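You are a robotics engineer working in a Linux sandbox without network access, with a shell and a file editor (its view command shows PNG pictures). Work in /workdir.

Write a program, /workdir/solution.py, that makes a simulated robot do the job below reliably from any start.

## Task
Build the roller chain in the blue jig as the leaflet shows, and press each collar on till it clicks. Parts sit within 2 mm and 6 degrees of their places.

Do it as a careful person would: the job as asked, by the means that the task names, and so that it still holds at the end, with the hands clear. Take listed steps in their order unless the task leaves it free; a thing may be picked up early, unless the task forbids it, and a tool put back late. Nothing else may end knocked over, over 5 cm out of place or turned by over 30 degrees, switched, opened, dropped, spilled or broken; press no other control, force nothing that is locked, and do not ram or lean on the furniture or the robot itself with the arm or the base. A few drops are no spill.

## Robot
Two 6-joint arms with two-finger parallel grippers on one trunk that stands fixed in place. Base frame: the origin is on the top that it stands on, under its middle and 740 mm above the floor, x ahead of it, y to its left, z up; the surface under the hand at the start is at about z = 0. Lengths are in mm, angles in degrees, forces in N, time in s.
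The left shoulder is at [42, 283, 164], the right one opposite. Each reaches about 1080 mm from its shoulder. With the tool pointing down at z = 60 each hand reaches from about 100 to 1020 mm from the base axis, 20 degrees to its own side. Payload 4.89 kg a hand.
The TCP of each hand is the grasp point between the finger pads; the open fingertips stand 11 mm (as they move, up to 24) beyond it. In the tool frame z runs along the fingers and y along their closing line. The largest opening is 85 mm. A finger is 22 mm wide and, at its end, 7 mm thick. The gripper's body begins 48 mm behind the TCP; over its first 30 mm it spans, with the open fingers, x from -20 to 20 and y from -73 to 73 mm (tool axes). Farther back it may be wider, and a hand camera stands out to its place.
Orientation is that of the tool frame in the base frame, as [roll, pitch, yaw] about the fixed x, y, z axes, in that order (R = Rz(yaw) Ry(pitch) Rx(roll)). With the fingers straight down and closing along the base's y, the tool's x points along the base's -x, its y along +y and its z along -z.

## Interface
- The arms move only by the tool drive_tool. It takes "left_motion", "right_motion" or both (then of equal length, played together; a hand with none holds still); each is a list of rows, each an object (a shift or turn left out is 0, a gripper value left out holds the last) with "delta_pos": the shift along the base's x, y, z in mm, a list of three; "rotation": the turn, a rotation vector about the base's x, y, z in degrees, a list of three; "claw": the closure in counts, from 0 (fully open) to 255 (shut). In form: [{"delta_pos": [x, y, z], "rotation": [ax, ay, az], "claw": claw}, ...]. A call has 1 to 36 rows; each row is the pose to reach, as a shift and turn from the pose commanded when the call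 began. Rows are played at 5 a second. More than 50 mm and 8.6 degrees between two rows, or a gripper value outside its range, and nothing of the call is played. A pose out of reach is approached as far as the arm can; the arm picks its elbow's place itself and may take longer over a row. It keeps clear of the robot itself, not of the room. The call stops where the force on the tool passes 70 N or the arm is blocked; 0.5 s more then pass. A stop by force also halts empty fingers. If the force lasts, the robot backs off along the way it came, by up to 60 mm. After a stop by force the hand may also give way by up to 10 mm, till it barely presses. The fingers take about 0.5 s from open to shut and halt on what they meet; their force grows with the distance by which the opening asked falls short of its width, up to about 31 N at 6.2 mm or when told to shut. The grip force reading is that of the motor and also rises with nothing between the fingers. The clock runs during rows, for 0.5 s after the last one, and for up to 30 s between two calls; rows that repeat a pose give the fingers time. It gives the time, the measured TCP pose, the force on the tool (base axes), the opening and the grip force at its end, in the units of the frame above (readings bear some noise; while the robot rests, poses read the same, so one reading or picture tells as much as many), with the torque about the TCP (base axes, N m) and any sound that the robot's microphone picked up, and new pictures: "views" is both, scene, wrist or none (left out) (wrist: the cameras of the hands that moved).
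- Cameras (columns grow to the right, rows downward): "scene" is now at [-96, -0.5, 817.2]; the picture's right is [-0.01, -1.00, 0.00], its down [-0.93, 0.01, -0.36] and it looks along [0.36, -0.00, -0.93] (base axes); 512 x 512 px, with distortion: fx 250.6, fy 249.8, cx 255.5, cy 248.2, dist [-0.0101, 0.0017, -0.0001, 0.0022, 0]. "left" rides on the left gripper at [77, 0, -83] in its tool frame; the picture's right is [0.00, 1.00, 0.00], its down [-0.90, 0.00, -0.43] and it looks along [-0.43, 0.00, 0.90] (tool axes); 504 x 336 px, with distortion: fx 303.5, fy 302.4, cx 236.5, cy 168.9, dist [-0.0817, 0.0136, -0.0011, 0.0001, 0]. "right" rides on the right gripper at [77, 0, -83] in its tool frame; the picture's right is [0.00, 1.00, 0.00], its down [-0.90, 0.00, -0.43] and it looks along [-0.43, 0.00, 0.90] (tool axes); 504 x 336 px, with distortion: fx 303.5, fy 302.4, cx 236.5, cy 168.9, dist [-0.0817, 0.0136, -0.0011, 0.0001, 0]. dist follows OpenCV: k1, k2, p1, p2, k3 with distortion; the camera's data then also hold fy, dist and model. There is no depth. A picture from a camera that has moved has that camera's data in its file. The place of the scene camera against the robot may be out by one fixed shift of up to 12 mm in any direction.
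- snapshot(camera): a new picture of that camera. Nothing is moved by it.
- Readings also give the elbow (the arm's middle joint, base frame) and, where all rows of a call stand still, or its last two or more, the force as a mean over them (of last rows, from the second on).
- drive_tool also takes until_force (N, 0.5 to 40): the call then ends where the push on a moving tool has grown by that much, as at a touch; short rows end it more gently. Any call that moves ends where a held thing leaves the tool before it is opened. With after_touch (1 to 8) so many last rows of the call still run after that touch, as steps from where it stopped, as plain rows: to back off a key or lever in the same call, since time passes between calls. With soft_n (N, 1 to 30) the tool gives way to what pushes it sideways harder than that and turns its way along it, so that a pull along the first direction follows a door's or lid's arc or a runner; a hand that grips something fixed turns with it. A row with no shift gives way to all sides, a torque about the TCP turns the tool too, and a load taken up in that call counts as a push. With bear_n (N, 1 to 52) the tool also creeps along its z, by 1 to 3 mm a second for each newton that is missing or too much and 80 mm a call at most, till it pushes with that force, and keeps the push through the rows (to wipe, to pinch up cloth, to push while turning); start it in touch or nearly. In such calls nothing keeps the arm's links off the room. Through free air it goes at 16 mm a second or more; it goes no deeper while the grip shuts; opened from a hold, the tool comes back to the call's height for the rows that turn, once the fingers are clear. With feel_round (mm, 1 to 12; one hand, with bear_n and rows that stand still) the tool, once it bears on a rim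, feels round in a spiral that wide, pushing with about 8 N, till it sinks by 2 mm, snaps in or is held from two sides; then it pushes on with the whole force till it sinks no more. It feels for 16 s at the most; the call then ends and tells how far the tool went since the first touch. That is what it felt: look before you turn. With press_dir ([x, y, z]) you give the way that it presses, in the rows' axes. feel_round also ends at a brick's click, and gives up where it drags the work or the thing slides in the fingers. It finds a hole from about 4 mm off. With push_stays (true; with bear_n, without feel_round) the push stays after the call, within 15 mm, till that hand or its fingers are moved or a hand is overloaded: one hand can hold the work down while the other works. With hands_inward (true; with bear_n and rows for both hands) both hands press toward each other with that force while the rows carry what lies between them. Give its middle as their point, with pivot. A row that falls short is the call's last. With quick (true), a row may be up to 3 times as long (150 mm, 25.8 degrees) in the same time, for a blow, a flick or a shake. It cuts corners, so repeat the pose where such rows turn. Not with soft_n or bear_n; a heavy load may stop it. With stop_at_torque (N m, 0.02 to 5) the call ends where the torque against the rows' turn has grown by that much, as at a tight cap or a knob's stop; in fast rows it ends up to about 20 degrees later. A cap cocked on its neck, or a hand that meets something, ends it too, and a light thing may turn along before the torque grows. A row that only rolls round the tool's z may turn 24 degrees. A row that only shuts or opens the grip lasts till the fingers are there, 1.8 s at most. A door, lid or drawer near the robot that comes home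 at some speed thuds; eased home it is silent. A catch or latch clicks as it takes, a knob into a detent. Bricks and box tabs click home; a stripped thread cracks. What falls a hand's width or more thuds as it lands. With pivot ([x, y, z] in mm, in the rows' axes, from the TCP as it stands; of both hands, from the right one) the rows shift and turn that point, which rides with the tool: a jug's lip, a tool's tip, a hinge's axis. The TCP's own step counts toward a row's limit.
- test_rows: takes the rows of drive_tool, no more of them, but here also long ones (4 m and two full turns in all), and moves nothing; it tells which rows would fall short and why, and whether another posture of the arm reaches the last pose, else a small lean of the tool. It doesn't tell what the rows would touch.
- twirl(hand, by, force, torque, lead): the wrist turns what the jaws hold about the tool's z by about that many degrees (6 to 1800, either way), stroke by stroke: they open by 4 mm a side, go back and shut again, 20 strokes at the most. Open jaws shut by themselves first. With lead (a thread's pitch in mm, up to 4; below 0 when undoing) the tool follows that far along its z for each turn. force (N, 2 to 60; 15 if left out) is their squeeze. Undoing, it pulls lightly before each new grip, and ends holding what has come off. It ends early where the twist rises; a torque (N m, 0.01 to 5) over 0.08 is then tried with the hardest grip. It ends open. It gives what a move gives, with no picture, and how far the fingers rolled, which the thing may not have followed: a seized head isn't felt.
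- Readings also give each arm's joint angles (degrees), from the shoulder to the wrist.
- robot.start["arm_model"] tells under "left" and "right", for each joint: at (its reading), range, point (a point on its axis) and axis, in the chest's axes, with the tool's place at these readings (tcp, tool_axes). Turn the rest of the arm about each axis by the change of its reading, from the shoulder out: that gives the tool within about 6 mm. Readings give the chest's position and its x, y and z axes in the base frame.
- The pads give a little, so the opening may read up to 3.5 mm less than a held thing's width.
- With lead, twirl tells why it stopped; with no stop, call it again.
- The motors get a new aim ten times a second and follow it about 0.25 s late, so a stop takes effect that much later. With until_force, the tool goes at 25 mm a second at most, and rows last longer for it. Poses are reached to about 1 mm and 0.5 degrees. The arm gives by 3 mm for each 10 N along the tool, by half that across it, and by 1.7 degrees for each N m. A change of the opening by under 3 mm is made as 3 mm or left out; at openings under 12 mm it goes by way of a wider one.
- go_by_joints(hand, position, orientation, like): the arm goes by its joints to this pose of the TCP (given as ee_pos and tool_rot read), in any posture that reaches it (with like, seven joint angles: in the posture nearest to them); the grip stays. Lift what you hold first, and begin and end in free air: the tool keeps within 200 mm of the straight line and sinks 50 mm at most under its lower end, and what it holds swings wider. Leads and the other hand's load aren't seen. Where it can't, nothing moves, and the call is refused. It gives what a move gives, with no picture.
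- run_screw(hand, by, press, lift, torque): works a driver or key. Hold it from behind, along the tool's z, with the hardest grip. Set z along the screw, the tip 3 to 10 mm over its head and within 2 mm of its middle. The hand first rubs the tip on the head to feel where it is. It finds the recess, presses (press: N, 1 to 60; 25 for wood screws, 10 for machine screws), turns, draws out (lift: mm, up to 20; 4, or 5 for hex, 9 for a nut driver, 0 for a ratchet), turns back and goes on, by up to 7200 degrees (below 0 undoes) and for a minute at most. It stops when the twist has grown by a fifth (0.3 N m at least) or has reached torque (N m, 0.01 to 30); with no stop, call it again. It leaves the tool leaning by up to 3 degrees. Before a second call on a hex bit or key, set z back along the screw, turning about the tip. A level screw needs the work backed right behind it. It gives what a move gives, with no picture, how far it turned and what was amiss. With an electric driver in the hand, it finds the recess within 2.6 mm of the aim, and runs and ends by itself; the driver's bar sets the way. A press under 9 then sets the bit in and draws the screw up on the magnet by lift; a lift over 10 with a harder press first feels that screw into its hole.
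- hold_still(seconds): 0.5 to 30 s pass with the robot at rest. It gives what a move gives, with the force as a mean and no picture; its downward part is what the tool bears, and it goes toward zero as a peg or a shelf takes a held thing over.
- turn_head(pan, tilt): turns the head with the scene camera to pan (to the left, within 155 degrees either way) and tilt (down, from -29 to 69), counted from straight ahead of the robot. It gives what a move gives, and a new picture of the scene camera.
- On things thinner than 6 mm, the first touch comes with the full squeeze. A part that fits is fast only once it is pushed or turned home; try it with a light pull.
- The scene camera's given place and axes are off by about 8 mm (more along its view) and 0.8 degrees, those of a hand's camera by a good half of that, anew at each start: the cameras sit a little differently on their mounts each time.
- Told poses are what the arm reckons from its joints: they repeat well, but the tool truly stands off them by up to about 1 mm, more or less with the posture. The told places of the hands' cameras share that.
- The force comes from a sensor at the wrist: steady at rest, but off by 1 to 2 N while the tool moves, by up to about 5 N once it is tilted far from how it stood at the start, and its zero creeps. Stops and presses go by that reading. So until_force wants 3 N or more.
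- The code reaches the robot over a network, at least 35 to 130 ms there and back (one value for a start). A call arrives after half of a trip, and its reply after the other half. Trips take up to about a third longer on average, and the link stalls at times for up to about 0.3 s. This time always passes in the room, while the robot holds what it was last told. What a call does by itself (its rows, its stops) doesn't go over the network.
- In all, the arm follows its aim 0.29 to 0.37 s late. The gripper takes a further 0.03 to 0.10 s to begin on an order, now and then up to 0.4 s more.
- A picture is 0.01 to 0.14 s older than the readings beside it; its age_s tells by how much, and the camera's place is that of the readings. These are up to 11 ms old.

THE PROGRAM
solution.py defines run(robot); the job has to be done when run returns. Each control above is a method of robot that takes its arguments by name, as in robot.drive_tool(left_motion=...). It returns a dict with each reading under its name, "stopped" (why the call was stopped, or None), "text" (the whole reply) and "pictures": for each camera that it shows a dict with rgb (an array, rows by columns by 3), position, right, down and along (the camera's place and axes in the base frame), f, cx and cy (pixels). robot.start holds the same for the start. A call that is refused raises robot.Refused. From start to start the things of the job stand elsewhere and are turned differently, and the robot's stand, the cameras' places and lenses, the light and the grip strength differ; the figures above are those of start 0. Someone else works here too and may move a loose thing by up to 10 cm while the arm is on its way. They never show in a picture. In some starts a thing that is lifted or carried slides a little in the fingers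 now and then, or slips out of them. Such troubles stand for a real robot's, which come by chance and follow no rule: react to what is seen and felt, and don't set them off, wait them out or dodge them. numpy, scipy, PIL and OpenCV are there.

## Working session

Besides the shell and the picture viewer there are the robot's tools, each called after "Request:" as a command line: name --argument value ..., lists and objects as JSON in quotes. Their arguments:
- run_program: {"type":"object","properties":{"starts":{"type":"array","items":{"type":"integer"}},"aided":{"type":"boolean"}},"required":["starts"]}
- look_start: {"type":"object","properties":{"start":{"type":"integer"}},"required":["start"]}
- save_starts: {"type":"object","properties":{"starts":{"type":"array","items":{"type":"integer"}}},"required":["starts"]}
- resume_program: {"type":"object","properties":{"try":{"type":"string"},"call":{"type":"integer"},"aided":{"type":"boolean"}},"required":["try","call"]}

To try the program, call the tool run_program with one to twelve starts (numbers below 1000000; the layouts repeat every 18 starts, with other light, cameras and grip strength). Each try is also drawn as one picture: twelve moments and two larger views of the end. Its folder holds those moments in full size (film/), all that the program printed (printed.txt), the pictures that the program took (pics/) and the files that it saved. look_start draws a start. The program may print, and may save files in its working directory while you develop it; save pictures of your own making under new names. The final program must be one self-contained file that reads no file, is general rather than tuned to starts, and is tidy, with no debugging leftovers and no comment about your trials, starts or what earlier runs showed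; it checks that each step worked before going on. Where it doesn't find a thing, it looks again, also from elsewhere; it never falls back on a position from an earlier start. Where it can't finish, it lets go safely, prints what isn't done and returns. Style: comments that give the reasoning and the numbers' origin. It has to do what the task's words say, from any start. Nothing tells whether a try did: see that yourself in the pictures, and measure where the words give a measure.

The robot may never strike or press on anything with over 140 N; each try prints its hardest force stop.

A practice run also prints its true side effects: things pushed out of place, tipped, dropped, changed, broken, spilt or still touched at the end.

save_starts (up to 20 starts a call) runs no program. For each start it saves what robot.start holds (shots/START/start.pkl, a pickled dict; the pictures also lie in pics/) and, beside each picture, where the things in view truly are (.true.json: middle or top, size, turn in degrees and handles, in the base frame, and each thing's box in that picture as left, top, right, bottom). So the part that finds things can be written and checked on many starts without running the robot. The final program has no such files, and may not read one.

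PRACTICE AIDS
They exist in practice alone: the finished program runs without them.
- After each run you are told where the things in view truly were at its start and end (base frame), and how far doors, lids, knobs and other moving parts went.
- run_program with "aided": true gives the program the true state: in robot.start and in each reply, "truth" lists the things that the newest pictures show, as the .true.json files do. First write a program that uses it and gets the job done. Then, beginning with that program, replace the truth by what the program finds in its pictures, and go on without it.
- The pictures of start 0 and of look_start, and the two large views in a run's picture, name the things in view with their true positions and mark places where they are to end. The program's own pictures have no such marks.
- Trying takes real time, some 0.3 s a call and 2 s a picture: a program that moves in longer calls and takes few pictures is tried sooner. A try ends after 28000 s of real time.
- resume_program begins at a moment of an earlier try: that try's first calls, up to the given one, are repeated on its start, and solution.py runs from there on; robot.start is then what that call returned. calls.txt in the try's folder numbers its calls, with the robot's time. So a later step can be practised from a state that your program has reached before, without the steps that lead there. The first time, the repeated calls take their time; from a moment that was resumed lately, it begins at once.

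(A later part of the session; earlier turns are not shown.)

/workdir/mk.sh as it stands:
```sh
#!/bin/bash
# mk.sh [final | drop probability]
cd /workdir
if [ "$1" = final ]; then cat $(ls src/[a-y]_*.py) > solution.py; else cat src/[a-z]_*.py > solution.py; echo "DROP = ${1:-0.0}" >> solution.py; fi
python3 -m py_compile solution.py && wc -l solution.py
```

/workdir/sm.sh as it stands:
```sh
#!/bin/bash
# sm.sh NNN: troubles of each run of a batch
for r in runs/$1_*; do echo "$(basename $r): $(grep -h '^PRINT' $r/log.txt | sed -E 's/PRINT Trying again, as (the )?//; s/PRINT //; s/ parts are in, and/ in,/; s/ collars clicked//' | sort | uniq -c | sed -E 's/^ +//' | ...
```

```bash
cd /workdir && ./sm.sh 032; cat lg.sh ev.sh
```

```text
032_start103: 1 Giving up, as dev limit.;1 Not done: 1 collar(s) not put in.;17 collar had to be pushed free.;3 collar isn't where it was.;1 fingers met something on the way to the collar.;1 plate isn't where it was.; aside 1
032_start120: 1 The chain is built, and every collar clicked.;1 part slipped out of the fingers.;1 plate isn't on its seat.; aside 5
032_start121: 1 The chain is built, and every collar clicked.;1 collar had to be pushed free.;1 link has slid in the fingers.;1 part slipped out of the fingers.; aside 3
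032_start122: 1 The chain is built, and every collar clicked.;1 part slipped out of the fingers.; aside 2
032_start123: 1 The chain is built, and every collar clicked.;1 plate isn't on its seat.; aside 2
032_start124: 1 The chain is built, and every collar clicked.; aside 1
032_start125: 1 The chain is built, and every collar clicked.; aside 3
032_start126: 1 The chain is built, and every collar clicked.; aside 0
032_start127: 1 The chain is built, and every collar clicked.;1 part slipped out of the fingers.;2 pin isn't where it was.; aside 1
032_start128: 1 Giving up, as a plate couldn't be put in.;1 Not done: 1 plate(s) not put in, 4 collar(s) not put in.;19 fingers closed to 0 mm, not 18.;1 fingers closed to 7 mm, not 24.;2 fingers closed to 8 mm, not 24.;2 part slipped out of the fingers.;7 plate had to be pushed free.; aside 1
032_start129: 1 The chain is built, and every collar clicked.; aside 3
032_start130: 1 Giving up, as a plate couldn't be put in.;1 Not done: 1 plate(s) not put in, 4 collar(s) not put in.;2 part slipped out of the fingers.;25 stopped in row 14 (left hand): the arm was blocked (arm near the robot's body); the commanded pose is now the measured one.;2 stopped in row 15 (left hand): the arm was blocked (arm near the robot's body); the commanded pose is now the measured one.;2 stopped in row 18 (left hand): the arm was blocked (arm near the robot's body); the commanded pose is now the measured one.; aside 0
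#!/bin/bash
# lg.sh run from to [width]
awk -v a=$2 -v b=$3 '{ if (match($0,/^ *#[0-9]+/)) { s=substr($0,RSTART,RLENGTH); gsub(/[ #]/,"",s); n=s+0 } if (n>=a && n<=b) print }' /workdir/runs/$1/log.txt | sed -E 's/ \(the readings.*//; s/; the commanded.*//; s/ l0 / /g; s/\.0([],])/\1/g; s/ +$//' | cut -c1-${4:-190}
#!/bin/bash
# ev.sh run [from to]: events only
./lg.sh $1 ${2:-0} ${3:-9999} 400 | grep -E "^DROPPED|^PRINT|^#[0-9]+ (take|insert|check_pins|press|set_aside|tip_over)" | grep -v "RAISED" | sed -E 's/^(#[0-9]+) take \(([a-z]+\[[^]]*\] y[-0-9]+( l[0-9]+)?).*G\(([lr])[a-z]+ \[[^,]*,[^,]*,[^,]*, ([^]]*)\] o([0-9.]+) (c[0-9]+ [a-zE]+)\)/\1 take \2 \4 \5 o\6 \7/; s/ insert \(([a-z]+)\[([-0-9]+).*/ IN \1 \2/; s/PRINT Trying again, as /  ! /; s/ \(\) -> None//; s/ press \(.*/ press/' | uniq -c | sed -E 's/^ +1 //'
```

```bash
cd /workdir && ./ev.sh 032_start130 | tail -20; grep -n "slipped" runs/032_start130/log.txt | head
```

```text
#144 take link[467.6, -381.4, 10.2] y-69 l 110.6, 5 o31 c15 E
  ! the part slipped out of the fingers.
#147 check_pins
#152 take link[373.9, -225.6, 10.1] y-79 l 101, 0 o31 c0 E
#158 IN link 100
#163 take plate[201.7, -289.5, 18.2] y-91 l 88.3, -0 o31 c0 E
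#169 IN plate -50
#175 take plate[157.8, -288.2, 18.2] y-92 l 268.3, -0 o31 c73 E
  ! the part slipped out of the fingers.
      3   ! stopped in row 14 (left hand): the arm was blocked (arm near the robot's body)
  ! stopped in row 18 (left hand): the arm was blocked (arm near the robot's body)
      2   ! stopped in row 14 (left hand): the arm was blocked (arm near the robot's body)
  ! stopped in row 18 (left hand): the arm was blocked (arm near the robot's body)
      3   ! stopped in row 14 (left hand): the arm was blocked (arm near the robot's body)
  ! stopped in row 15 (left hand): the arm was blocked (arm near the robot's body)
     15   ! stopped in row 14 (left hand): the arm was blocked (arm near the robot's body)
  ! stopped in row 15 (left hand): the arm was blocked (arm near the robot's body)
      2   ! stopped in row 14 (left hand): the arm was blocked (arm near the robot's body)
PRINT Giving up, as a plate couldn't be put in.
PRINT Not done: 1 plate(s) not put in, 4 collar(s) not put in.
216:#145 insert (link[100.0, 0.0, 28.4] y0 l0 s1.00) RAISED Slipped('the part slipped out of the fingers')
217:PRINT Trying again, as the part slipped out of the fingers.
271:#176 insert (plate[50.0, 0.0, 40.4] y0 l0 s1.00) RAISED Slipped('the part slipped out of the fingers')
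272:PRINT Trying again, as the part slipped out of the fingers.
```

```bash
cd /workdir && ./ev.sh 032_start128 | tail -50 | cut -c1-150
```

```text
#32 take link[327.9, -171.2, 10.2] y169 r -10.7, -0 o31 c11 E
  ! the part slipped out of the fingers.
#42 take link[329.9, -182.3, 10.2] y174 r 174, 0 o31 c10 E
#46 set_aside
#46 check_pins
#51 take pin[332.6, 10.3, 22.1] y0 r 180, 0 o24.0 c0 E
#57 IN pin -75
#62 take pin[134.3, 48.8, 22.2] y-0 r 180, 0 o24.0 c0 E
#68 IN pin -25
#73 take pin[412.7, -39.7, 22.2] y0 r 150, 0 o24.0 c1 E
#85 IN pin 25
#90 take pin[390, 24.7, 22.1] y0 r 150, 0 o24.0 c0 E
#96 IN pin 75
#101 take plate[295.2, -314.6, 18.2] y-99 r 80.8, -0 o31 c14 E
#107 IN plate -50
#116 take plate[252, -307.6, 18.2] y81 l 80.9, -0 o31 c0 E
#122 IN plate 50
#127 take link[371.7, -107.5, 10.2] y174 l -5.8, -0 o31 c1 E
#133 IN link -100
#138 take link[119.5, -21.5, 10.2] y-175 l 4.9, 5 o31 c30 E
#144 IN link 0
#149 take link[456.9, -292.4, 10.2] y11 l 10.8, -5 o31 c53 E
#155 IN link 100
#160 take plate[209.1, -300.7, 18.2] y81 l 80.9, -0 o31 c0 E
#166 IN plate -50
#172 take plate[165.5, -293.7, 18.2] y81 l 260.9, -0 o31 c84 E
  ! the part slipped out of the fingers.
  ! the fingers closed to 7 mm, not 24.
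  ! the fingers closed to 8 mm, not 24.
  ! the plate had to be pushed free.
      3   ! the fingers closed to 0 mm, not 18.
  ! the plate had to be pushed free.
      3   ! the fingers closed to 0 mm, not 18.
  ! the plate had to be pushed free.
      3   ! the fingers closed to 0 mm, not 18.
  ! the plate had to be pushed free.
      3   ! the fingers closed to 0 mm, not 18.
  ! the plate had to be pushed free.
      3   ! the fingers closed to 0 mm, not 18.
  ! the plate had to be pushed free.
      2   ! the fingers closed to 0 mm, not 18.
  ! the fingers closed to 8 mm, not 24.
  ! the plate had to be pushed free.
      2   ! the fingers closed to 0 mm, not 18.
PRINT Giving up, as a plate couldn't be put in.
PRINT Not done: 1 plate(s) not put in, 4 collar(s) not put in.
```

```bash
cd /workdir && ./ev.sh 032_start103 | tail -40 | cut -c1-150
```

```text
#52 IN pin -75
#57 take pin[402.6, 198.6, 22.1] y-0 r 60, 0 o24.0 c0 E
#63 IN pin -25
#68 take pin[46.4, 235.4, 22.1] y0 r 60, 0 o24.0 c0 E
#74 IN pin 25
#100 take pin[252.5, 275.7, 22.1] y0 r 90, 0 o24.0 c21 E
#106 IN pin 75
  ! the plate isn't where it was.
#122 take plate[294.4, -277.3, 18.1] y-76 r 104.4, 0 o31 c0 E
#128 IN plate -50
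#133 take plate[336.9, -266.4, 18.2] y-76 r 104.4, -0 o31 c0 E
#139 IN plate 50
#148 take link[339.3, -60.4, 10.1] y-30 l 329.7, 0 o31 c1 E
#154 IN link -100
#159 take link[110.1, -119.7, 10.2] y-14 l 345.5, 0 o31 c1 E
#165 IN link 0
#170 take link[138.4, -29.3, 10.2] y-3 l 176.9, -0 o31 c16 E
#176 IN link 100
#181 take plate[251.8, -288, 18.2] y-76 l 284.2, -0 o31 c0 E
#187 IN plate -50
#192 take plate[208.2, -299.1, 18.2] y-76 l 284.1, -0 o31 c0 E
#198 IN plate 50
#203 take collar[319.2, 5, 8.5] y0 l 270, 0 o27.0 c0 E
#209 IN collar -75
#212 press
#217 take collar[365.6, 88.5, 8.5] y0 l 285, 0 o27.0 c1 E
#223 IN collar -25
#226 press
  ! the collar had to be pushed free.
  ! the collar isn't where it was.
#251 take collar[318.8, 218.5, 8.5] y0 l 150, 0 o27.0 c80 rough
#255 set_aside
#260 take collar[388.3, 227.7, 4.5] y0 l 150, 0 o27.0 c1 E
#266 IN collar 25
#269 press
      3   ! the collar had to be pushed free.
  ! the fingers met something on the way to the collar.
     13   ! the collar had to be pushed free.
PRINT Giving up, as dev limit.
PRINT Not done: 1 collar(s) not put in.
```

```bash
cd /workdir && ./lg.sh 032_start130 170 200 230; ls runs/032_start130/ | tr '\n' ' '
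```

```text
   #170 t461 l n20 [175.7, -255.2, 173.5] y-61 w31.2
   #171 t463 l n6 [157.8, -287.9, 189.9] y-92 w31.2   PIC
#171 look_at (plate[157.8, -288.2, 18.2] y-92 s1.00, G(left [157.8, -288.2, 39.8, -91.6, 0] o31 c79 E), 190) -> (pic, plate[158, -288.7, 18.2] y-92 s0.97)
   #172 t466 l n5 [157.6, -268.4, 90] y-92 w31.2   PIC
#172 look_at (plate[158, -288.7, 18.2] y-92 s0.97, G(left [158, -288.7, 39.8, -91.7, -0] o31 c75 E), 90.00) -> (pic, plate[158.1, -288.3, 18.2] y88 s0.94)
#172 measure  -> plate[158.1, -288.5, 18.2] y88 s0.92
   #173 t470 l n5 [157.8, -288.4, 59.3] y-92 w31.2
   #174 t472 l n6 [157.7, -288.1, 39.9] y-92 w31.2 F[0, 0, -0.4]
   #175 t473 l n4 [157.7, -288.1, 40.1] y-92 w18.5
#175 take (plate[157.8, -288.2, 18.2] y-92 s1.00, plate[50, 0, 40.4] y0 s1.00) -> plate[-0.4, 0, 21.9] y0 l180 s0.92 G(left [158.1, -288.5, 39.8, 268.3, -0] o31 c73 E)
   #176 t475 l n15 [168.6, -259, 91.8] y-92 w0.0  TOUCH PIC stopped in row 5 (left hand): the held thing left the tool
#176 insert (plate[50, 0, 40.4] y0 s1.00) RAISED Slipped('the part slipped out of the fingers')
PRINT Trying again, as the part slipped out of the fingers.
   #177 t476 l n3 [168.6, -258.9, 91.8] y-92 w0.0
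   #178 t478 l n6 [189.9, -211.8, 220.2] y-90 w85.2   PIC
#178 handiest ((plate[122, -288.9, 2.2] y-88 s0.94), plate[50, 0, 40.4] y0 s1.00) -> plate[122, -288.9, 2.2] y-88 s0.94
   #179 t483 l n5 [121.5, -288.8, 189.7] y-88 w32.8   PIC
#179 look_at (plate[122, -288.9, 2.2] y-88 s0.94, G(left [121.1, -265.3, 25.4, -87.7, -15] o33.0 c170 rough), 190) -> (pic, plate[121.8, -288.7, 2.2] y-88 s1.00)
   #180 t487 l n5 [121.9, -269.2, 89.9] y-88 w32.8   PIC
#180 look_at (plate[121.8, -288.7, 2.2] y-88 s1.00, G(left [120.8, -265.2, 25.4, -87.6, -15] o33.0 c170 rough), 90.00) -> (pic, plate[121.9, -288.4, 2.2] y-88 s0.92)
#180 measure  -> plate[121.8, -288.5, 2.1] y-88 s0.90
   #181 t492 l n17 [120, -288.2, 90.4] y-177 w85.2  TOUCH  stopped in row 14 (left hand): the arm was blocked (arm near the robot's body)
#181 take (plate[122, -288.9, 2.2] y-88 s0.94, plate[50, 0, 40.4] y0 s1.00) RAISED Trouble("stopped in row 14 (left hand): the arm was blocked (arm near the robot's body)
PRINT Trying again, as stopped in row 14 (left hand): the arm was blocked (arm near the robot's body)
   #182 t494 l n3 [120, -288.2, 90.3] y-176 w85.2
#182 handiest ((plate[121.8, -288.5, 2.1] y-88 s0.90), plate[50, 0, 40.4] y0 s1.00) -> plate[121.8, -288.5, 2.1] y-88 s0.90
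   #183 t498 l n14 [121.5, -288.4, 189.8] y-88 w32.8   PIC
#183 look_at (plate[121.8, -288.5, 2.1] y-88 s0.90, G(left [120.9, -265, 25.4, -87.6, -15] o33.0 c173 rough), 190) -> (pic, plate[122, -288.6, 2.2] y-88 s0.99)
   #184 t502 l n5 [121.7, -268.9, 89.4] y-87 w32.8   PIC
#184 look_at (plate[122, -288.6, 2.2] y-88 s0.99, G(left [121, -265.1, 25.4, -87.6, -15] o33.0 c170 rough), 90.00) -> (pic, plate[121.9, -288.3, 2.2] y-88 s0.94)
#184 measure  -> plate[121.9, -288.4, 2.1] y-88 s0.92
   #185 t507 l n17 [119.6, -288.5, 90.6] y-177 w85.2  TOUCH  stopped in row 14 (left hand): the arm was blocked (arm near the robot's body)
#185 take (plate[121.8, -288.5, 2.1] y-88 s0.90, plate[50, 0, 40.4] y0 s1.00) RAISED Trouble("stopped in row 14 (left hand): the arm was blocked (arm near the robot's body)
PRINT Trying again, as stopped in row 14 (left hand): the arm was blocked (arm near the robot's body)
   #186 t508 l n3 [119.6, -288.5, 90.5] y-177 w85.2
#186 handiest ((plate[121.9, -288.4, 2.1] y-88 s0.92), plate[50, 0, 40.4] y0 s1.00) -> plate[121.9, -288.4, 2.1] y-88 s0.92
   #187 t512 l n14 [121.8, -288.5, 189.6] y-88 w33.5   PIC
#187 look_at (plate[121.9, -288.4, 2.1] y-88 s0.92, G(left [120.9, -264.9, 25.4, -87.6, -15] o33.0 c173 rough), 190) -> (pic, plate[122.2, -288.8, 2.2] y-88 s1.00)
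   #188 t516 l n5 [122.5, -268.5, 90.2] y-88 w33.5   PIC
#188 look_at (plate[122.2, -288.8, 2.2] y-88 s1.00, G(left [121.2, -265.3, 25.4, -87.5, -15] o33.0 c170 rough), 90.00) -> (pic, plate[121.8, -288.1, 2.1] y-87 s0.92)
#188 measure  -> plate[121.9, -288.3, 2.1] y-87 s0.91
   #189 t522 l n17 [119.9, -288.4, 90.5] y-177 w85.2  TOUCH  stopped in row 14 (left hand): the arm was blocked (arm near the robot's body)
#189 take (plate[121.9, -288.4, 2.1] y-88 s0.92, plate[50, 0, 40.4] y0 s1.00) RAISED Trouble("stopped in row 14 (left hand): the arm was blocked (arm near the robot's body)
PRINT Trying again, as stopped in row 14 (left hand): the arm was blocked (arm near the robot's body)
   #190 t523 l n3 [119.9, -288.5, 90.4] y-177 w85.2
#190 handiest ((plate[121.9, -288.3, 2.1] y-87 s0.91), plate[50, 0, 40.4] y0 s1.00) -> plate[121.9, -288.3, 2.1] y-87 s0.91
   #191 t527 l n14 [121.8, -288.8, 190.2] y-88 w33.1   PIC
#191 look_at (plate[121.9, -288.3, 2.1] y-87 s0.91, G(left [120.9, -264.8, 25.4, -87.5, -15] o33.0 c173 rough), 190) -> (pic, plate[122, -288.9, 2.2] y-88 s1.00)
   #192 t531 l n5 [122.2, -268.9, 89.8] y-88 w33.1   PIC
#192 look_at (plate[122, -288.9, 2.2] y-88 s1.00, G(left [121, -265.4, 25.4, -87.5, -15] o33.0 c170 rough), 90.00) -> (pic, plate[122, -288.2, 2.2] y-87 s0.93)
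#192 measure  -> plate[122, -288.4, 2.1] y-88 s0.90
   #193 t537 l n20 [121.6, -286.6, 89.6] y2 w85.2  TOUCH  stopped in row 18 (left hand): the arm was blocked (arm near the robot's body)
#193 take (plate[121.9, -288.3, 2.1] y-87 s0.91, plate[50, 0, 40.4] y0 s1.00) RAISED Trouble("stopped in row 18 (left hand): the arm was blocked (arm near the robot's body)
PRINT Trying again, as stopped in row 18 (left hand): the arm was blocked (arm near the robot's body)
   #194 t539 l n3 [121.8, -286.6, 89.6] y2 w85.2
#194 handiest ((plate[122, -288.4, 2.1] y-88 s0.90), plate[50, 0, 40.4] y0 s1.00) -> plate[122, -288.4, 2.1] y-88 s0.90
   #195 t543 l n17 [121.9, -289.1, 190.1] y-88 w33.1   PIC
#195 look_at (plate[122, -288.4, 2.1] y-88 s0.90, G(left [121, -264.9, 25.4, -87.5, -15] o33.0 c173 rough), 190) -> (pic, plate[121.9, -288.8, 2.2] y-88 s1.00)
   #196 t547 l n5 [121.7, -268.8, 90.3] y-88 w33.1   PIC
#196 look_at (plate[121.9, -288.8, 2.2] y-88 s1.00, G(left [121, -265.3, 25.4, -87.7, -15] o33.0 c170 rough), 90.00) -> (pic, plate[122, -288.2, 2.2] y-88 s0.92)
#196 measure  -> plate[122, -288.3, 2.1] y-88 s0.90
   #197 t552 l n17 [120, -288, 90.8] y-177 w85.2  TOUCH  stopped in row 14 (left hand): the arm was blocked (arm near the robot's body)
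#197 take (plate[122, -288.4, 2.1] y-88 s0.90, plate[50, 0, 40.4] y0 s1.00) RAISED Trouble("stopped in row 14 (left hand): the arm was blocked (arm near the robot's body)
PRINT Trying again, as stopped in row 14 (left hand): the arm was blocked (arm near the robot's body)
   #198 t554 l n3 [120, -288, 90.7] y-177 w85.2
#198 handiest ((plate[122, -288.3, 2.1] y-88 s0.90), plate[50, 0, 40.4] y0 s1.00) -> plate[122, -288.3, 2.1] y-88 s0.90
   #199 t558 l n14 [121.5, -288.2, 189.9] y-87 w33.1   PIC
#199 look_at (plate[122, -288.3, 2.1] y-88 s0.90, G(left [121, -264.8, 25.4, -87.6, -15] o33.0 c173 rough), 190) -> (pic, plate[122, -288.9, 2.2] y-88 s0.99)
   #200 t561 l n5 [121.6, -268.9, 90.2] y-87 w33.1   PIC
#200 look_at (plate[122, -288.9, 2.2] y-88 s0.99, G(left [121.1, -265.4, 25.4, -87.6, -15] o33.0 c170 rough), 90.00) -> (pic, plate[121.9, -288.2, 2.2] y-88 s0.93)
#200 measure  -> plate[121.9, -288.4, 2.1] y-88 s0.90
c003.pkl c005.pkl c006.pkl c007.pkl c008.pkl c010.pkl c014.pkl c015.pkl c016.pkl c017.pkl c019.pkl c020.pkl c022.pkl c023.pkl c024.pkl c026.pkl c027.pkl c028.pkl c032.pkl c037.pkl c038.pkl c039.pkl c043.pkl c054.pkl c055.pkl c056.pkl c060.pkl c074.pkl c075.pkl c076.pkl c080.pkl c091.pkl c092.pkl c093.pkl c097.pkl c102.pkl c106.pkl c107.pkl c111.pkl c116.pkl c117.pkl c118.pkl c122.pkl c127.pkl c129.pkl c130.pkl c134.pkl c139.pkl c140.pkl c141.pkl c147.pkl c148.pkl c149.pkl c153.pkl c158.pkl c159.pkl c160.pkl c164.pkl c169.pkl c171.pkl c172.pkl c176.pkl c178.pkl c179.pkl c180.pkl c183.pkl c184.pkl c187.pkl c188.pkl c191.pkl c192.pkl c195.pkl c196.pkl c199.pkl c200.pkl c203.pkl c204.pkl c207.pkl c208.pkl c211.pkl c212.pkl c215.pkl c216.pkl c219.pkl c220.pkl c223.pkl c224.pkl c227.pkl c228.pkl c231.pkl c232.pkl c235.pkl c236.pkl c239.pkl c240.pkl c243.pkl c244.pkl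 c247.pkl c248.pkl c251.pkl c252.pkl c255.pkl c256.pkl c259.pkl c260.pkl c263.pkl c264.pkl c267.pkl c268.pkl c271.pkl c272.pkl c275.pkl c276.pkl c279.pkl c280.pkl c283.pkl c284.pkl c287.pkl c288.pkl c291.pkl c292.pkl cal.pkl calls.txt film film.png log.txt pics printed.txt s145.pkl.gz s176.pkl.gz s181.pkl.gz s185.pkl.gz s189.pkl.gz s193.pkl.gz s197.pkl.gz s201.pkl.gz s205.pkl.gz s209.pkl.gz s213.pkl.gz s217.pkl.gz s221.pkl.gz s225.pkl.gz s229.pkl.gz s233.pkl.gz s237.pkl.gz s241.pkl.gz s245.pkl.gz s249.pkl.gz s253.pkl.gz s257.pkl.gz s261.pkl.gz s265.pkl.gz s269.pkl.gz s273.pkl.gz s277.pkl.gz s281.pkl.gz s285.pkl.gz s289.pkl.gz s293.pkl.gz solution.py 
```

```bash
cd /workdir && python3 pv.py 032_start130:178,179,180,196; cat pv.py; cat res.py; cat t39.py | head -40
```

```text
032_start130 178 [ 190. -212.  220.] []
032_start130 179 [ 122. -289.  190.] [('plate', [122.0, -289.0, 2.0], -88.0, 180)]
032_start130 180 [ 122. -269.   90.] [('plate', [122.0, -289.0, 2.0], -88.0, 180)]
032_start130 196 [ 122. -269.   90.] [('plate', [122.0, -289.0, 2.0], -88.0, 180)]
from off import *
# pv.py run:n[,n..] ... ; prints truth of parts near the tool
ims=[]
for a in sys.argv[1:]:
    run,ns=a.split(':')
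    for n in map(int,ns.split(',')):
        try: p,L=cpic(run,n)
        except Exception as e: print(run,n,'none'); continue
        near=[t for t in L.get('truth',[]) if t['name'] in NAMES and gap(t['centre'],p.tool[0])<45]
        print(run,n,p.tool[0].round(),[(NAMES[t['name']],t['centre'],t['yaw'],t['tilt']) for t in near])
        ims.append(lab(cv2.resize(p.data['rgb'],None,fx=.78,fy=.78,interpolation=cv2.INTER_AREA),f'{run[9:]} {n}'))
sheet(ims,3)
# res.py DROP SEATS RUN:N ...: dev solution that goes on from the saved state sN of RUN
import sys,gzip,pickle,base64,subprocess
from off import *
ALL=[]
for arg in sys.argv[3:]:
    run,n=arg.split(':'); n=int(n)
    S=pickle.load(gzip.open(f'runs/{run}/s{n:03d}.pkl.gz'))
    for h,c in S[2]['arms'][2]['cameras'].items():
        if 'gains' not in c[2]: c[2]['gains'],c[2]['tint']=gains_of(run,h)
    ALL.append((n,S))
S=ALL
subprocess.run(['./mk.sh',sys.argv[1]])
blob=base64.b64encode(gzip.compress(pickle.dumps(S))).decode()
open('solution.py','a').write('''
BLOB="%s"
def _run(robot):
    import base64,gzip
    def un(o):
        if type(o) is tuple and len(o)==3 and isinstance(o[0],str) and o[0]=='__obj__':
            x=object.__new__(globals()[o[1]]); x.__dict__.update(un(o[2])); return x
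        if isinstance(o,dict): return {k:un(v) for k,v in o.items()}
        if type(o) in (list,tuple): return type(o)(un(v) for v in o)
        return o
    CALLS[0],old=min(un(pickle.loads(gzip.decompress(base64.b64decode(BLOB)))),key=lambda a:sum(np.linalg.norm(a[1].arms.tool(h)[0]-robot.start[h+'_ee_pos']) for h in SIDE)); job=Job(robot)
    arms=job.arms; arms.hand=old.arms.hand; arms.cameras=old.arms.cameras
    job.bench=arms.bench=old.bench; job.bench.refuted=[]; job.bench.plate_falls=[arms.pose]
    for k in ('cells','mat','unsearched','jigs'): setattr(job,k,getattr(old,k))
    same=lambda a:next(s for s in SEATS if np.allclose(s.origin,a.origin))
    job.set_filled([same(s) for s in old.filled])
    job.clicks={s:True for s in job.filled if s.kind=='collar'}
    arms.rise(220,opening=85,look=True); job.bench.overviews=[arms.picture]*1
    for l in job.bench.leaflets: l.refine=lambda pictures:None
    job.suspect(arms.pose); job.note(arms.picture)
    STOP=len(job.filled)+%d
    if STOP<15:
        for s in SEATS[STOP:]: 
            if s.kind=='collar': job.clicks[s]=True
        del SEATS[STOP:]
    try: job.build()
    except (GiveUp,Trouble) as reason: print(f"Not done: {reason}.")
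    job.finish(); print(f'{len(job.filled)} in')
def dump(): pass
LIMIT[0]=40
''' % (blob,int(sys.argv[2])))
from off import *
j=state('030_start83',199); j.arms.idle={h: np.concatenate([*arm_balls(h, parked(h, IDLE_SWING)), HEAD_MOUNT]) for h in SIDE}
j.detour=120; print(j.jigs['right'][0], j.bench.right_wall)
for pl in ((404.4,-412,0),(341,-428,0)):
  part=resting('plate',np.array(pl,float),-71); seat=SEATS[4]
  for h in SIDE:
    g=j.best_grasp(part,seat,[h]); print(h,g and (g.pose,round(g.cost),g.exact))
    for yaw in (-71,109):
        pose=grasp_pose(part.middle,yaw,0,0,-.5,18.5); held=part.into(pose[:3],tool_axes(pose))
        print('   ',yaw,'room',[round(j.arms.room(h,at_height(pose,z)),1) for z in (pose[2],70,120)],'seat',[(p[3].round(),round(j.arms.room(h,p),1)) for p in seating_poses(held,seat.out_of(*j.jigs[h]))])
j.detour=80; j.arms.hand='right'; j.arms.reply['right_width']=18.4
j.arms.aims['right']=(np.array([285.,-546,40]),tool_axes(make_pose((0,0,0),-71)))
print(j.free_place(0))
```

View /workdir/v/a.png

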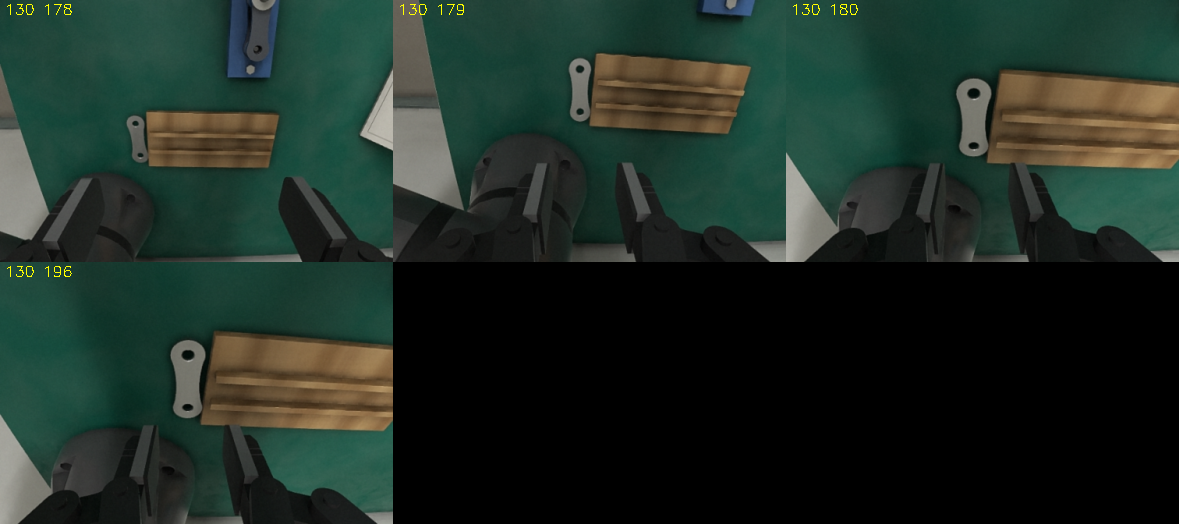

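```bash
cd /workdir && ./lg.sh 032_start128 172 232 200 | grep -v "look_at\|handiest"
```

```text
   #172 t494 l n4 [165.7, -293.5, 40.2] y-99 w18.2
#172 take (plate[165.5, -293.7, 18.2] y81 s1.00, plate[50, 0, 40.4] y0 s1.00) -> plate[-0.3, 0, 22] y0 l180 s0.95 G(left [165.4, -293.7, 39.8, 260.9, -0] o31 c84 E)
   #173 t496 l n15 [177.6, -257.6, 92.7] y-98 w0.0  TOUCH PIC stopped in row 5 (left hand): the held thing left the tool
#173 insert (plate[50, 0, 40.4] y0 s1.00) RAISED Slipped('the part slipped out of the fingers')
PRINT Trying again, as the part slipped out of the fingers.
   #174 t497 l n3 [177.6, -257.6, 92.6] y-98 w0.0
   #175 t499 l n5 [189.9, -219.8, 219.6] y-90 w85.1   PIC
   #176 t504 l n12 [160, -295.9, 189.7] y-12 w33.1   PIC
   #177 t508 l n5 [204.6, -297.1, 89.1] y-12 w33.1   PIC
#177 measure  -> plate[159, -297.9, 15.7] y-12 l32 s0.94
   #178 t513 l n7 [184.3, -303.6, 58.1] y-12 w33.1
   #179 t515 l n8 [184.6, -304, 40] y-11 w33.1 F[-0.9, 0.5, 0.4] TOUCH
   #180 t516 l n4 [185.4, -303.4, 44.9] y-11 w7.2
   #181 t520 l n4 [186.5, -303.3, 50.1] y-11 w32.7
#181 take (plate[159.5, -296.3, 17.1] y-12 l21 s1.00, plate[50, 0, 40.4] y0 s1.00) RAISED Trouble('the fingers closed to 7 mm, not 24')
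PRINT Trying again, as the fingers closed to 7 mm, not 24.
   #182 t521 l n3 [184.7, -303.5, 79.7] y-11 w32.7
   #183 t526 l n20 [164.8, -276.1, 151.7] y-124 w32.7
   #184 t529 l n11 [159.3, -298, 190.1] y168 w32.7   PIC
   #185 t533 l n5 [159.5, -251.8, 90.2] y168 w32.7   PIC
#185 measure  -> plate[159.3, -297.1, 16.1] y168 l33 s0.97
   #186 t537 l n6 [185, -302.4, 57.8] y167 w32.7
   #187 t539 l n7 [184.9, -302.9, 39.6] y168 w32.7 F[-0.4, 0, 0] TOUCH
   #188 t540 l n4 [185.6, -302.4, 45.1] y168 w7.6
   #189 t543 l n4 [186.4, -302.1, 50.3] y168 w32.7
#189 take (plate[159, -297.9, 15.7] y-12 l32 s0.94, plate[50, 0, 40.4] y0 s1.00) RAISED Trouble('the fingers closed to 8 mm, not 24')
PRINT Trying again, as the fingers closed to 8 mm, not 24.
   #190 t544 l n3 [185.2, -302.7, 79.3] y167 w32.7
   #191 t547 l n7 [159, -296.7, 189.8] y168 w32.7   PIC
   #192 t550 l n5 [157.8, -251.4, 90] y168 w32.7   PIC
#192 measure  -> plate[158.1, -296.4, 16] y168 l31 s0.97
   #193 t558 l n16 [104, -286.7, 54.7] y-102 w0.0
   #194 t560 l n7 [103.9, -286.5, 31.9] y-102 w0.0 F[-0.4, -0.4, -0.1]
   #195 t564 l n12 [149.9, -296.5, 32.5] y-102 w0.0 F[-2.9, 0.2, 2.5]
   #196 t565 l n3 [145.8, -296.1, 32.1] y-102 w0.0
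   #197 t566 l n4 [145.8, -296, 90.1] y-102 w0.0
#197 nudge (plate[158.1, -296.4, 16] y168 l31 s0.97) -> None
#197 take (plate[159.3, -297.1, 16.1] y168 l33 s0.97, plate[50, 0, 40.4] y0 s1.00) RAISED Trouble('the plate had to be pushed free')
PRINT Trying again, as the plate had to be pushed free.
   #198 t568 l n3 [145.8, -296, 90] y-102 w0.0
   #199 t571 l n14 [181.5, -301, 190.1] y168 w30.8   PIC
   #200 t575 l n5 [198.3, -300.8, 90.4] y171 w30.8   PIC
#200 measure  -> plate[198.5, -300.8, 15.2] y171 l22 s0.98
   #201 t579 l n3 [198.1, -301.1, 56.2] y171 w30.8
   #202 t580 l n7 [198.2, -301.1, 39.3] y171 w30.8 F[-0.1, 0.4, 0.8] TOUCH
   #203 t582 l n4 [197.9, -302.3, 43.5] y171 w0.0
   #204 t584 l n4 [197.9, -302.3, 43.7] y171 w30.8
#204 take (plate[181.5, -301.5, 16] y168 l31 s0.97, plate[50, 0, 40.4] y0 s1.00) RAISED Trouble('the fingers closed to 0 mm, not 18')
PRINT Trying again, as the fingers closed to 0 mm, not 18.
   #205 t586 l n4 [198.3, -301.2, 85.5] y171 w30.8
   #206 t591 l n20 [197.9, -300.7, 165] y-54 w30.8
   #207 t593 l n8 [197.8, -300.5, 190.3] y-9 w30.8   PIC
   #208 t597 l n5 [199.4, -297.4, 90] y-10 w30.8   PIC
#208 measure  -> plate[199.4, -297.7, 15.2] y-10 l25 s0.94
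   #209 t600 l n3 [199.4, -297.2, 55.7] y-9 w30.8
   #210 t602 l n7 [199.4, -297.6, 39.4] y-9 w30.8 F[-0.1, 0.5, 0.8] TOUCH
   #211 t603 l n4 [199.3, -298.4, 43.4] y-9 w0.0
   #212 t606 l n4 [199.3, -298.1, 43.7] y-9 w30.8
#212 take (plate[198.5, -300.8, 15.2] y171 l22 s0.98, plate[50, 0, 40.4] y0 s1.00) RAISED Trouble('the fingers closed to 0 mm, not 18')
PRINT Trying again, as the fingers closed to 0 mm, not 18.
   #213 t607 l n4 [198.9, -297.8, 85.1] y-9 w30.8
   #214 t609 l n7 [199.6, -297.1, 190.7] y-9 w30.8   PIC
   #215 t613 l n5 [200.1, -292.6, 90.2] y-11 w30.8   PIC
#215 measure  -> plate[199.4, -292.6, 15.9] y-11 l24 s0.96
   #216 t617 l n5 [199.3, -292.9, 57.4] y-11 w30.8
   #217 t619 l n7 [199.2, -292.7, 39.3] y-11 w30.8 F[0.8, 0.5, 0.2] TOUCH
   #218 t620 l n4 [199.5, -293.5, 44.3] y-11 w0.0
   #219 t622 l n4 [199.6, -293.4, 44] y-11 w30.8
#219 take (plate[199.4, -297.7, 15.2] y-10 l25 s0.94, plate[50, 0, 40.4] y0 s1.00) RAISED Trouble('the fingers closed to 0 mm, not 18')
PRINT Trying again, as the fingers closed to 0 mm, not 18.
   #220 t624 l n4 [199.4, -292.8, 85] y-11 w30.8
   #221 t626 l n7 [198.9, -292.3, 190] y-11 w33.8   PIC
   #222 t630 l n5 [200.6, -288.6, 90.5] y-11 w33.8   PIC
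#222 measure  -> plate[200.2, -288.6, 14.7] y-11 l24 s0.97
   #223 t637 l n12 [187.8, -252, 52.2] y-71 w0.0
   #224 t639 l n7 [187.7, -251.7, 31.8] y-71 w0.0 F[0.5, 0.2, 1] TOUCH
   #225 t641 l n7 [195.9, -275.1, 31.8] y-71 w0.0 F[0.5, 3.1, 1.4]
   #226 t642 l n3 [195.4, -272.9, 31.8] y-71 w0.0
   #227 t644 l n4 [195.1, -273, 90.1] y-71 w0.0
#227 nudge (plate[200.2, -288.6, 14.7] y-11 l24 s0.97) -> None
#227 take (plate[199.4, -292.6, 15.9] y-11 l24 s0.96, plate[50, 0, 40.4] y0 s1.00) RAISED Trouble('the plate had to be pushed free')
PRINT Trying again, as the plate had to be pushed free.
   #228 t645 l n3 [195.1, -273, 90.1] y-71 w0.0
   #229 t648 l n10 [203.9, -300.3, 190] y-11 w30.8   PIC
   #230 t652 l n5 [200.7, -305.6, 90.1] y-5 w30.8   PIC
#230 measure  -> plate[200.1, -305.4, 16] y-5 l23 s0.93
   #231 t656 l n5 [200.2, -305.2, 56.5] y-5 w30.8
   #232 t657 l n7 [199.9, -305.6, 39.1] y-5 w30.8 F[0.4, 1.1, 0.1] TOUCH
```

```bash
cd /workdir && python3 pv.py 032_start128:171,175,177,185,192,200,208,215,230
```

```text
032_start128 171 none
032_start128 175 [ 190. -220.  220.] []
032_start128 177 [ 205. -297.   89.] []
032_start128 185 [ 160. -252.   90.] []
032_start128 192 [ 158. -251.   90.] []
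032_start128 200 [ 198. -301.   90.] [('plate', [198.0, -301.0, 15.0], 171.0, 24)]
032_start128 208 [ 199. -297.   90.] [('plate', [199.0, -298.0, 15.0], 170.0, 27)]
032_start128 215 [ 200. -293.   90.] [('plate', [199.0, -293.0, 15.0], 169.0, 25)]
032_start128 230 [ 201. -306.   90.] [('plate', [200.0, -306.0, 15.0], 174.0, 24)]
```

View /workdir/v/a.png

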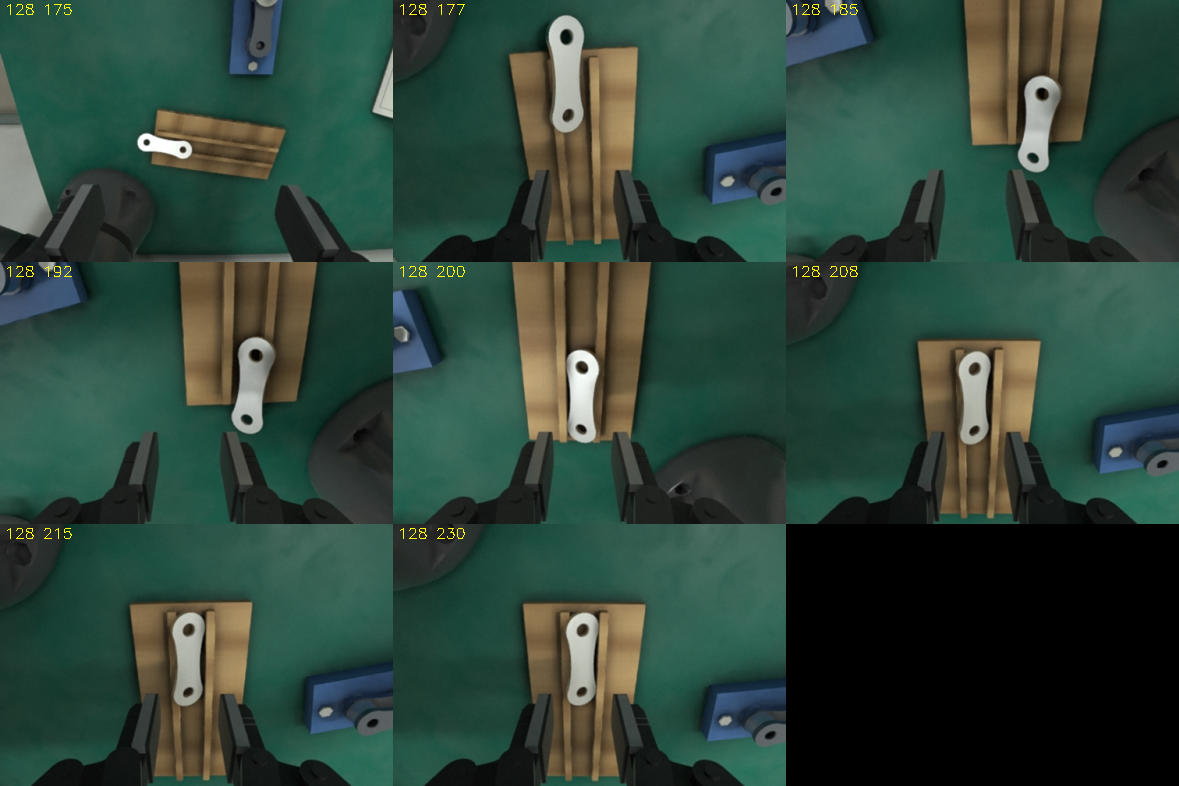

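```bash
cd /workdir && ./lg.sh 032_start103 269 345 200 | grep -v "handiest" | cut -c1-170 | head -90
```

```text
   #269 t876 l n3 [215.3, -15.5, 89.5] y90 w10.7
#269 press (collar[25, 0, 46.9] y0 s1.00) -> None
   #270 t878 l n5 [189.4, -28, 219.6] y90 w84.7   PIC
   #271 t883 l n11 [259.7, -412.4, 219.5] y90 w84.7   PIC
   #272 t889 l n17 [329.4, 227.8, 219] y90 w84.7   PIC
   #273 t895 l n15 [120.1, -283.3, 220.4] y-0 w84.7   PIC
   #274 t900 l n14 [190.4, 227.7, 219.7] y45 w84.7   PIC
   #275 t904 l n6 [330.8, 292.2, 220.2] y45 w84.7   PIC
   #276 t911 l n20 [388.8, -240.9, 220.3] y-105 w84.7
   #277 t913 l n6 [400.5, -347.8, 220.1] y-135 w84.7   PIC
   #278 t918 l n14 [190.5, -347.9, 220.3] y135 w84.7   PIC
   #279 t923 l n11 [190.3, 35.9, 220.3] y180 w84.7   PIC
   #280 t928 l n9 [460.3, 164.2, 220.5] y-135 w84.7   PIC
   #281 t932 l n10 [120.8, 228.7, 220.2] y-180 w84.7   PIC
   #282 t937 l n11 [459.6, 355.9, 220.2] y-136 w84.7   PIC
   #283 t943 l n15 [189.4, -157, 220.3] y-136 w84.7   PIC
   #284 t947 l n8 [190.1, -411.7, 220] y-135 w84.7   PIC
   #285 t951 l n9 [460.1, -283.4, 220.2] y-135 w84.7   PIC
   #286 t957 l n17 [260.3, 356.2, 219.9] y-135 w84.7   PIC
   #287 t962 l n9 [120.1, 229.1, 220.1] y-135 w84.7   PIC
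   #288 t967 l n14 [120.2, -284.8, 219.6] y-90 w84.7   PIC
   #289 t972 l n10 [119.8, 35, 219.3] y-90 w84.7   PIC
   #290 t976 l n9 [400.5, 36.5, 220.8] y-90 w84.7   PIC
   #291 t981 l n12 [189.6, -348.3, 219.7] y-90 w84.7   PIC
   #292 t987 l n15 [119.8, 227.9, 219.3] y-0 w84.7   PIC
   #293 t992 l n14 [439.8, 285.9, 639.8] y-0 w84.7
   #294 t996 r n14 [439.8, -286.5, 640.5] y0 w31.1
   #295 t1000 l n14 [98.5, 19.2, 639.5] y-65 w84.7
   #296 t1003 r n12 [459.6, -348.3, 220.6] y45 w85.1   PIC
   #297 t1010 r n16 [243, 126.2, 189.9] y150 w26.3   PIC
#297 look_at (collar[243.4, 126.5, 8.5] y0 s1.00, G(right [243.4, 131.5, 30.1, 90, 0] o27.0 c124 rough), 190) -> (pic, collar[249.7, 125.1, 8.5] y0 s1.00)
   #298 t1014 r n5 [249.4, 124.8, 90.5] y150 w26.3   PIC
#298 look_at (collar[249.7, 125.1, 8.5] y0 s1.00, G(right [249.7, 125.1, 30.1, 150, 0] o27.0 c125 rough), 90.00) -> (pic, collar[249.8, 125.4, 8.5] y0 s1.00)
#298 measure  -> collar[248.2, 125.8, 8.4] y62 l90 s0.69
   #299 t1021 r n11 [269.7, 116, 51.6] y-163 w0.0
   #300 t1023 r n7 [269.5, 115.9, 27.4] y-163 w0.0 F[0.7, 1.3, 0.1]
   #301 t1025 r n8 [247.5, 127.7, 27.8] y-163 w0.0 F[2.1, 0.5, 0.3]
   #302 t1026 r n3 [249.5, 126.7, 28] y-163 w0.0
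   #303 t1028 r n4 [249.3, 126.3, 90.7] y-163 w0.0
#303 nudge (collar[248.2, 125.8, 8.4] y62 l90 s0.69) -> None
#303 take (collar[243.4, 126.5, 8.5] y0 s1.00, collar[75, 0, 46.9] y0 s1.00) RAISED Trouble('the collar had to be pushed free')
PRINT Trying again, as the collar had to be pushed free.
   #304 t1029 r n3 [249.3, 126.4, 90.6] y-163 w0.0
   #305 t1032 r n6 [259.9, 99.5, 219.8] y-180 w85.1   PIC
   #306 t1041 r n20 [283.8, -320.8, 219.8] y90 w85.1
   #307 t1043 r n3 [259.9, -348, 220] y90 w85.1   PIC
   #308 t1052 r n18 [399.2, 164.2, 220.1] y90 w85.1   PIC
   #309 t1056 r n7 [260, 292.4, 220.1] y90 w85.1   PIC
   #310 t1068 r n20 [354.4, -185.1, 220.1] y-30 w85.1
   #311 t1070 r n9 [259.7, -347.7, 219.8] y-45 w85.1   PIC
   #312 t1081 r n20 [119.7, 35.6, 220.3] y-0 w85.1
   #313 t1082 r n1 [120, 35.7, 220.3] y-0 w85.1   PIC
   #314 t1088 r n14 [190, 355.9, 219.9] y-90 w85.1   PIC
   #315 t1097 r n20 [260.2, -283.5, 219.8] y-135 w85.1
   #316 t1098 r n2 [260.4, -283.4, 219.9] y-135 w85.1   PIC
   #317 t1103 r n8 [460.2, -347.5, 220.3] y-90 w85.1   PIC
   #318 t1109 r n18 [399.9, 356.3, 220.3] y-45 w85.1   PIC
   #319 t1114 r n11 [190.2, 36, 219.9] y-90 w85.1   PIC
   #320 t1123 r n20 [291.1, -312.1, 219.9] y-150 w85.1
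   #321 t1124 r n6 [259.9, -347.4, 220.2] y180 w85.1   PIC
   #322 t1129 r n8 [259.9, -347.3, 220.1] y-135 w85.1   PIC
   #323 t1138 r n20 [189.7, 292.5, 219.8] y-90 w85.1
   #324 t1139 r n2 [190.1, 292.2, 220.1] y-90 w85.1   PIC
   #325 t1146 r n19 [439.4, -285.8, 639.2] y-0 w85.1
   #326 t1150 l n14 [439.3, 285.5, 639.4] y-0 w84.7
   #327 t1153 r n14 [99.6, -19.2, 640.5] y65 w85.1
   #328 t1158 l n20 [232.4, -242, 289.7] y-150 w84.7
   #329 t1160 l n6 [190.4, -347.6, 220.2] y-180 w84.7   PIC
   #330 t1164 l n8 [120.3, -283.5, 220.1] y-135 w84.7   PIC
   #331 t1168 l n7 [190.5, -91.7, 219.9] y-135 w84.7   PIC
   #332 t1173 l n14 [190.4, -411.8, 220.2] y-45 w84.7   PIC
   #333 t1176 l n4 [190.8, -347.1, 220.2] y-45 w84.7   PIC
   #334 t1183 l n18 [459.2, 291.6, 220.2] y-135 w84.7   PIC
   #335 t1187 l n9 [189.8, 227.6, 220.1] y-135 w84.7   PIC
   #336 t1192 l n8 [119.3, -28.8, 219.9] y-135 w84.7   PIC
   #337 t1197 l n12 [460.7, -283.5, 219.9] y-90 w84.7   PIC
   #338 t1203 l n18 [440.3, 285.9, 639.8] y0 w84.7
   #339 t1207 r n14 [440.8, -285.7, 640.9] y0 w85.1
   #340 t1210 l n14 [99.7, 19.1, 640.4] y-65 w84.7
   #341 t1215 r n20 [284.2, 89.8, 350.6] y155 w85.1
   #342 t1219 r n15 [119.8, 291.9, 219.7] y-135 w85.1   PIC
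   #343 t1227 r n20 [239.2, 179.1, 190.1] y90 w27.4   PIC
#343 look_at (collar[239.3, 134.5, 8.5] y0 s1.00, G(right [239.3, 134.5, 30.1, 90, 0] o27.0 c114 rough), 190) -> (pic, collar[240.3, 130.6, 8.5] y0 s1.00)
   #344 t1231 r n5 [240.3, 175, 89.7] y90 w27.4   PIC
#344 look_at (collar[240.3, 130.6, 8.5] y0 s1.00, G(right [240.3, 130.6, 30.1, 90, 0] o27.0 c125 rough), 90.00) -> (pic, collar[240.3, 130.3, 8.5] y0 s1.00)
#344 measure  -> collar[239.6, 130.7, 8.4] y105 l90 s0.80
   #345 t1238 r n20 [268, 122.4, 49.3] y-150 w0.0
```

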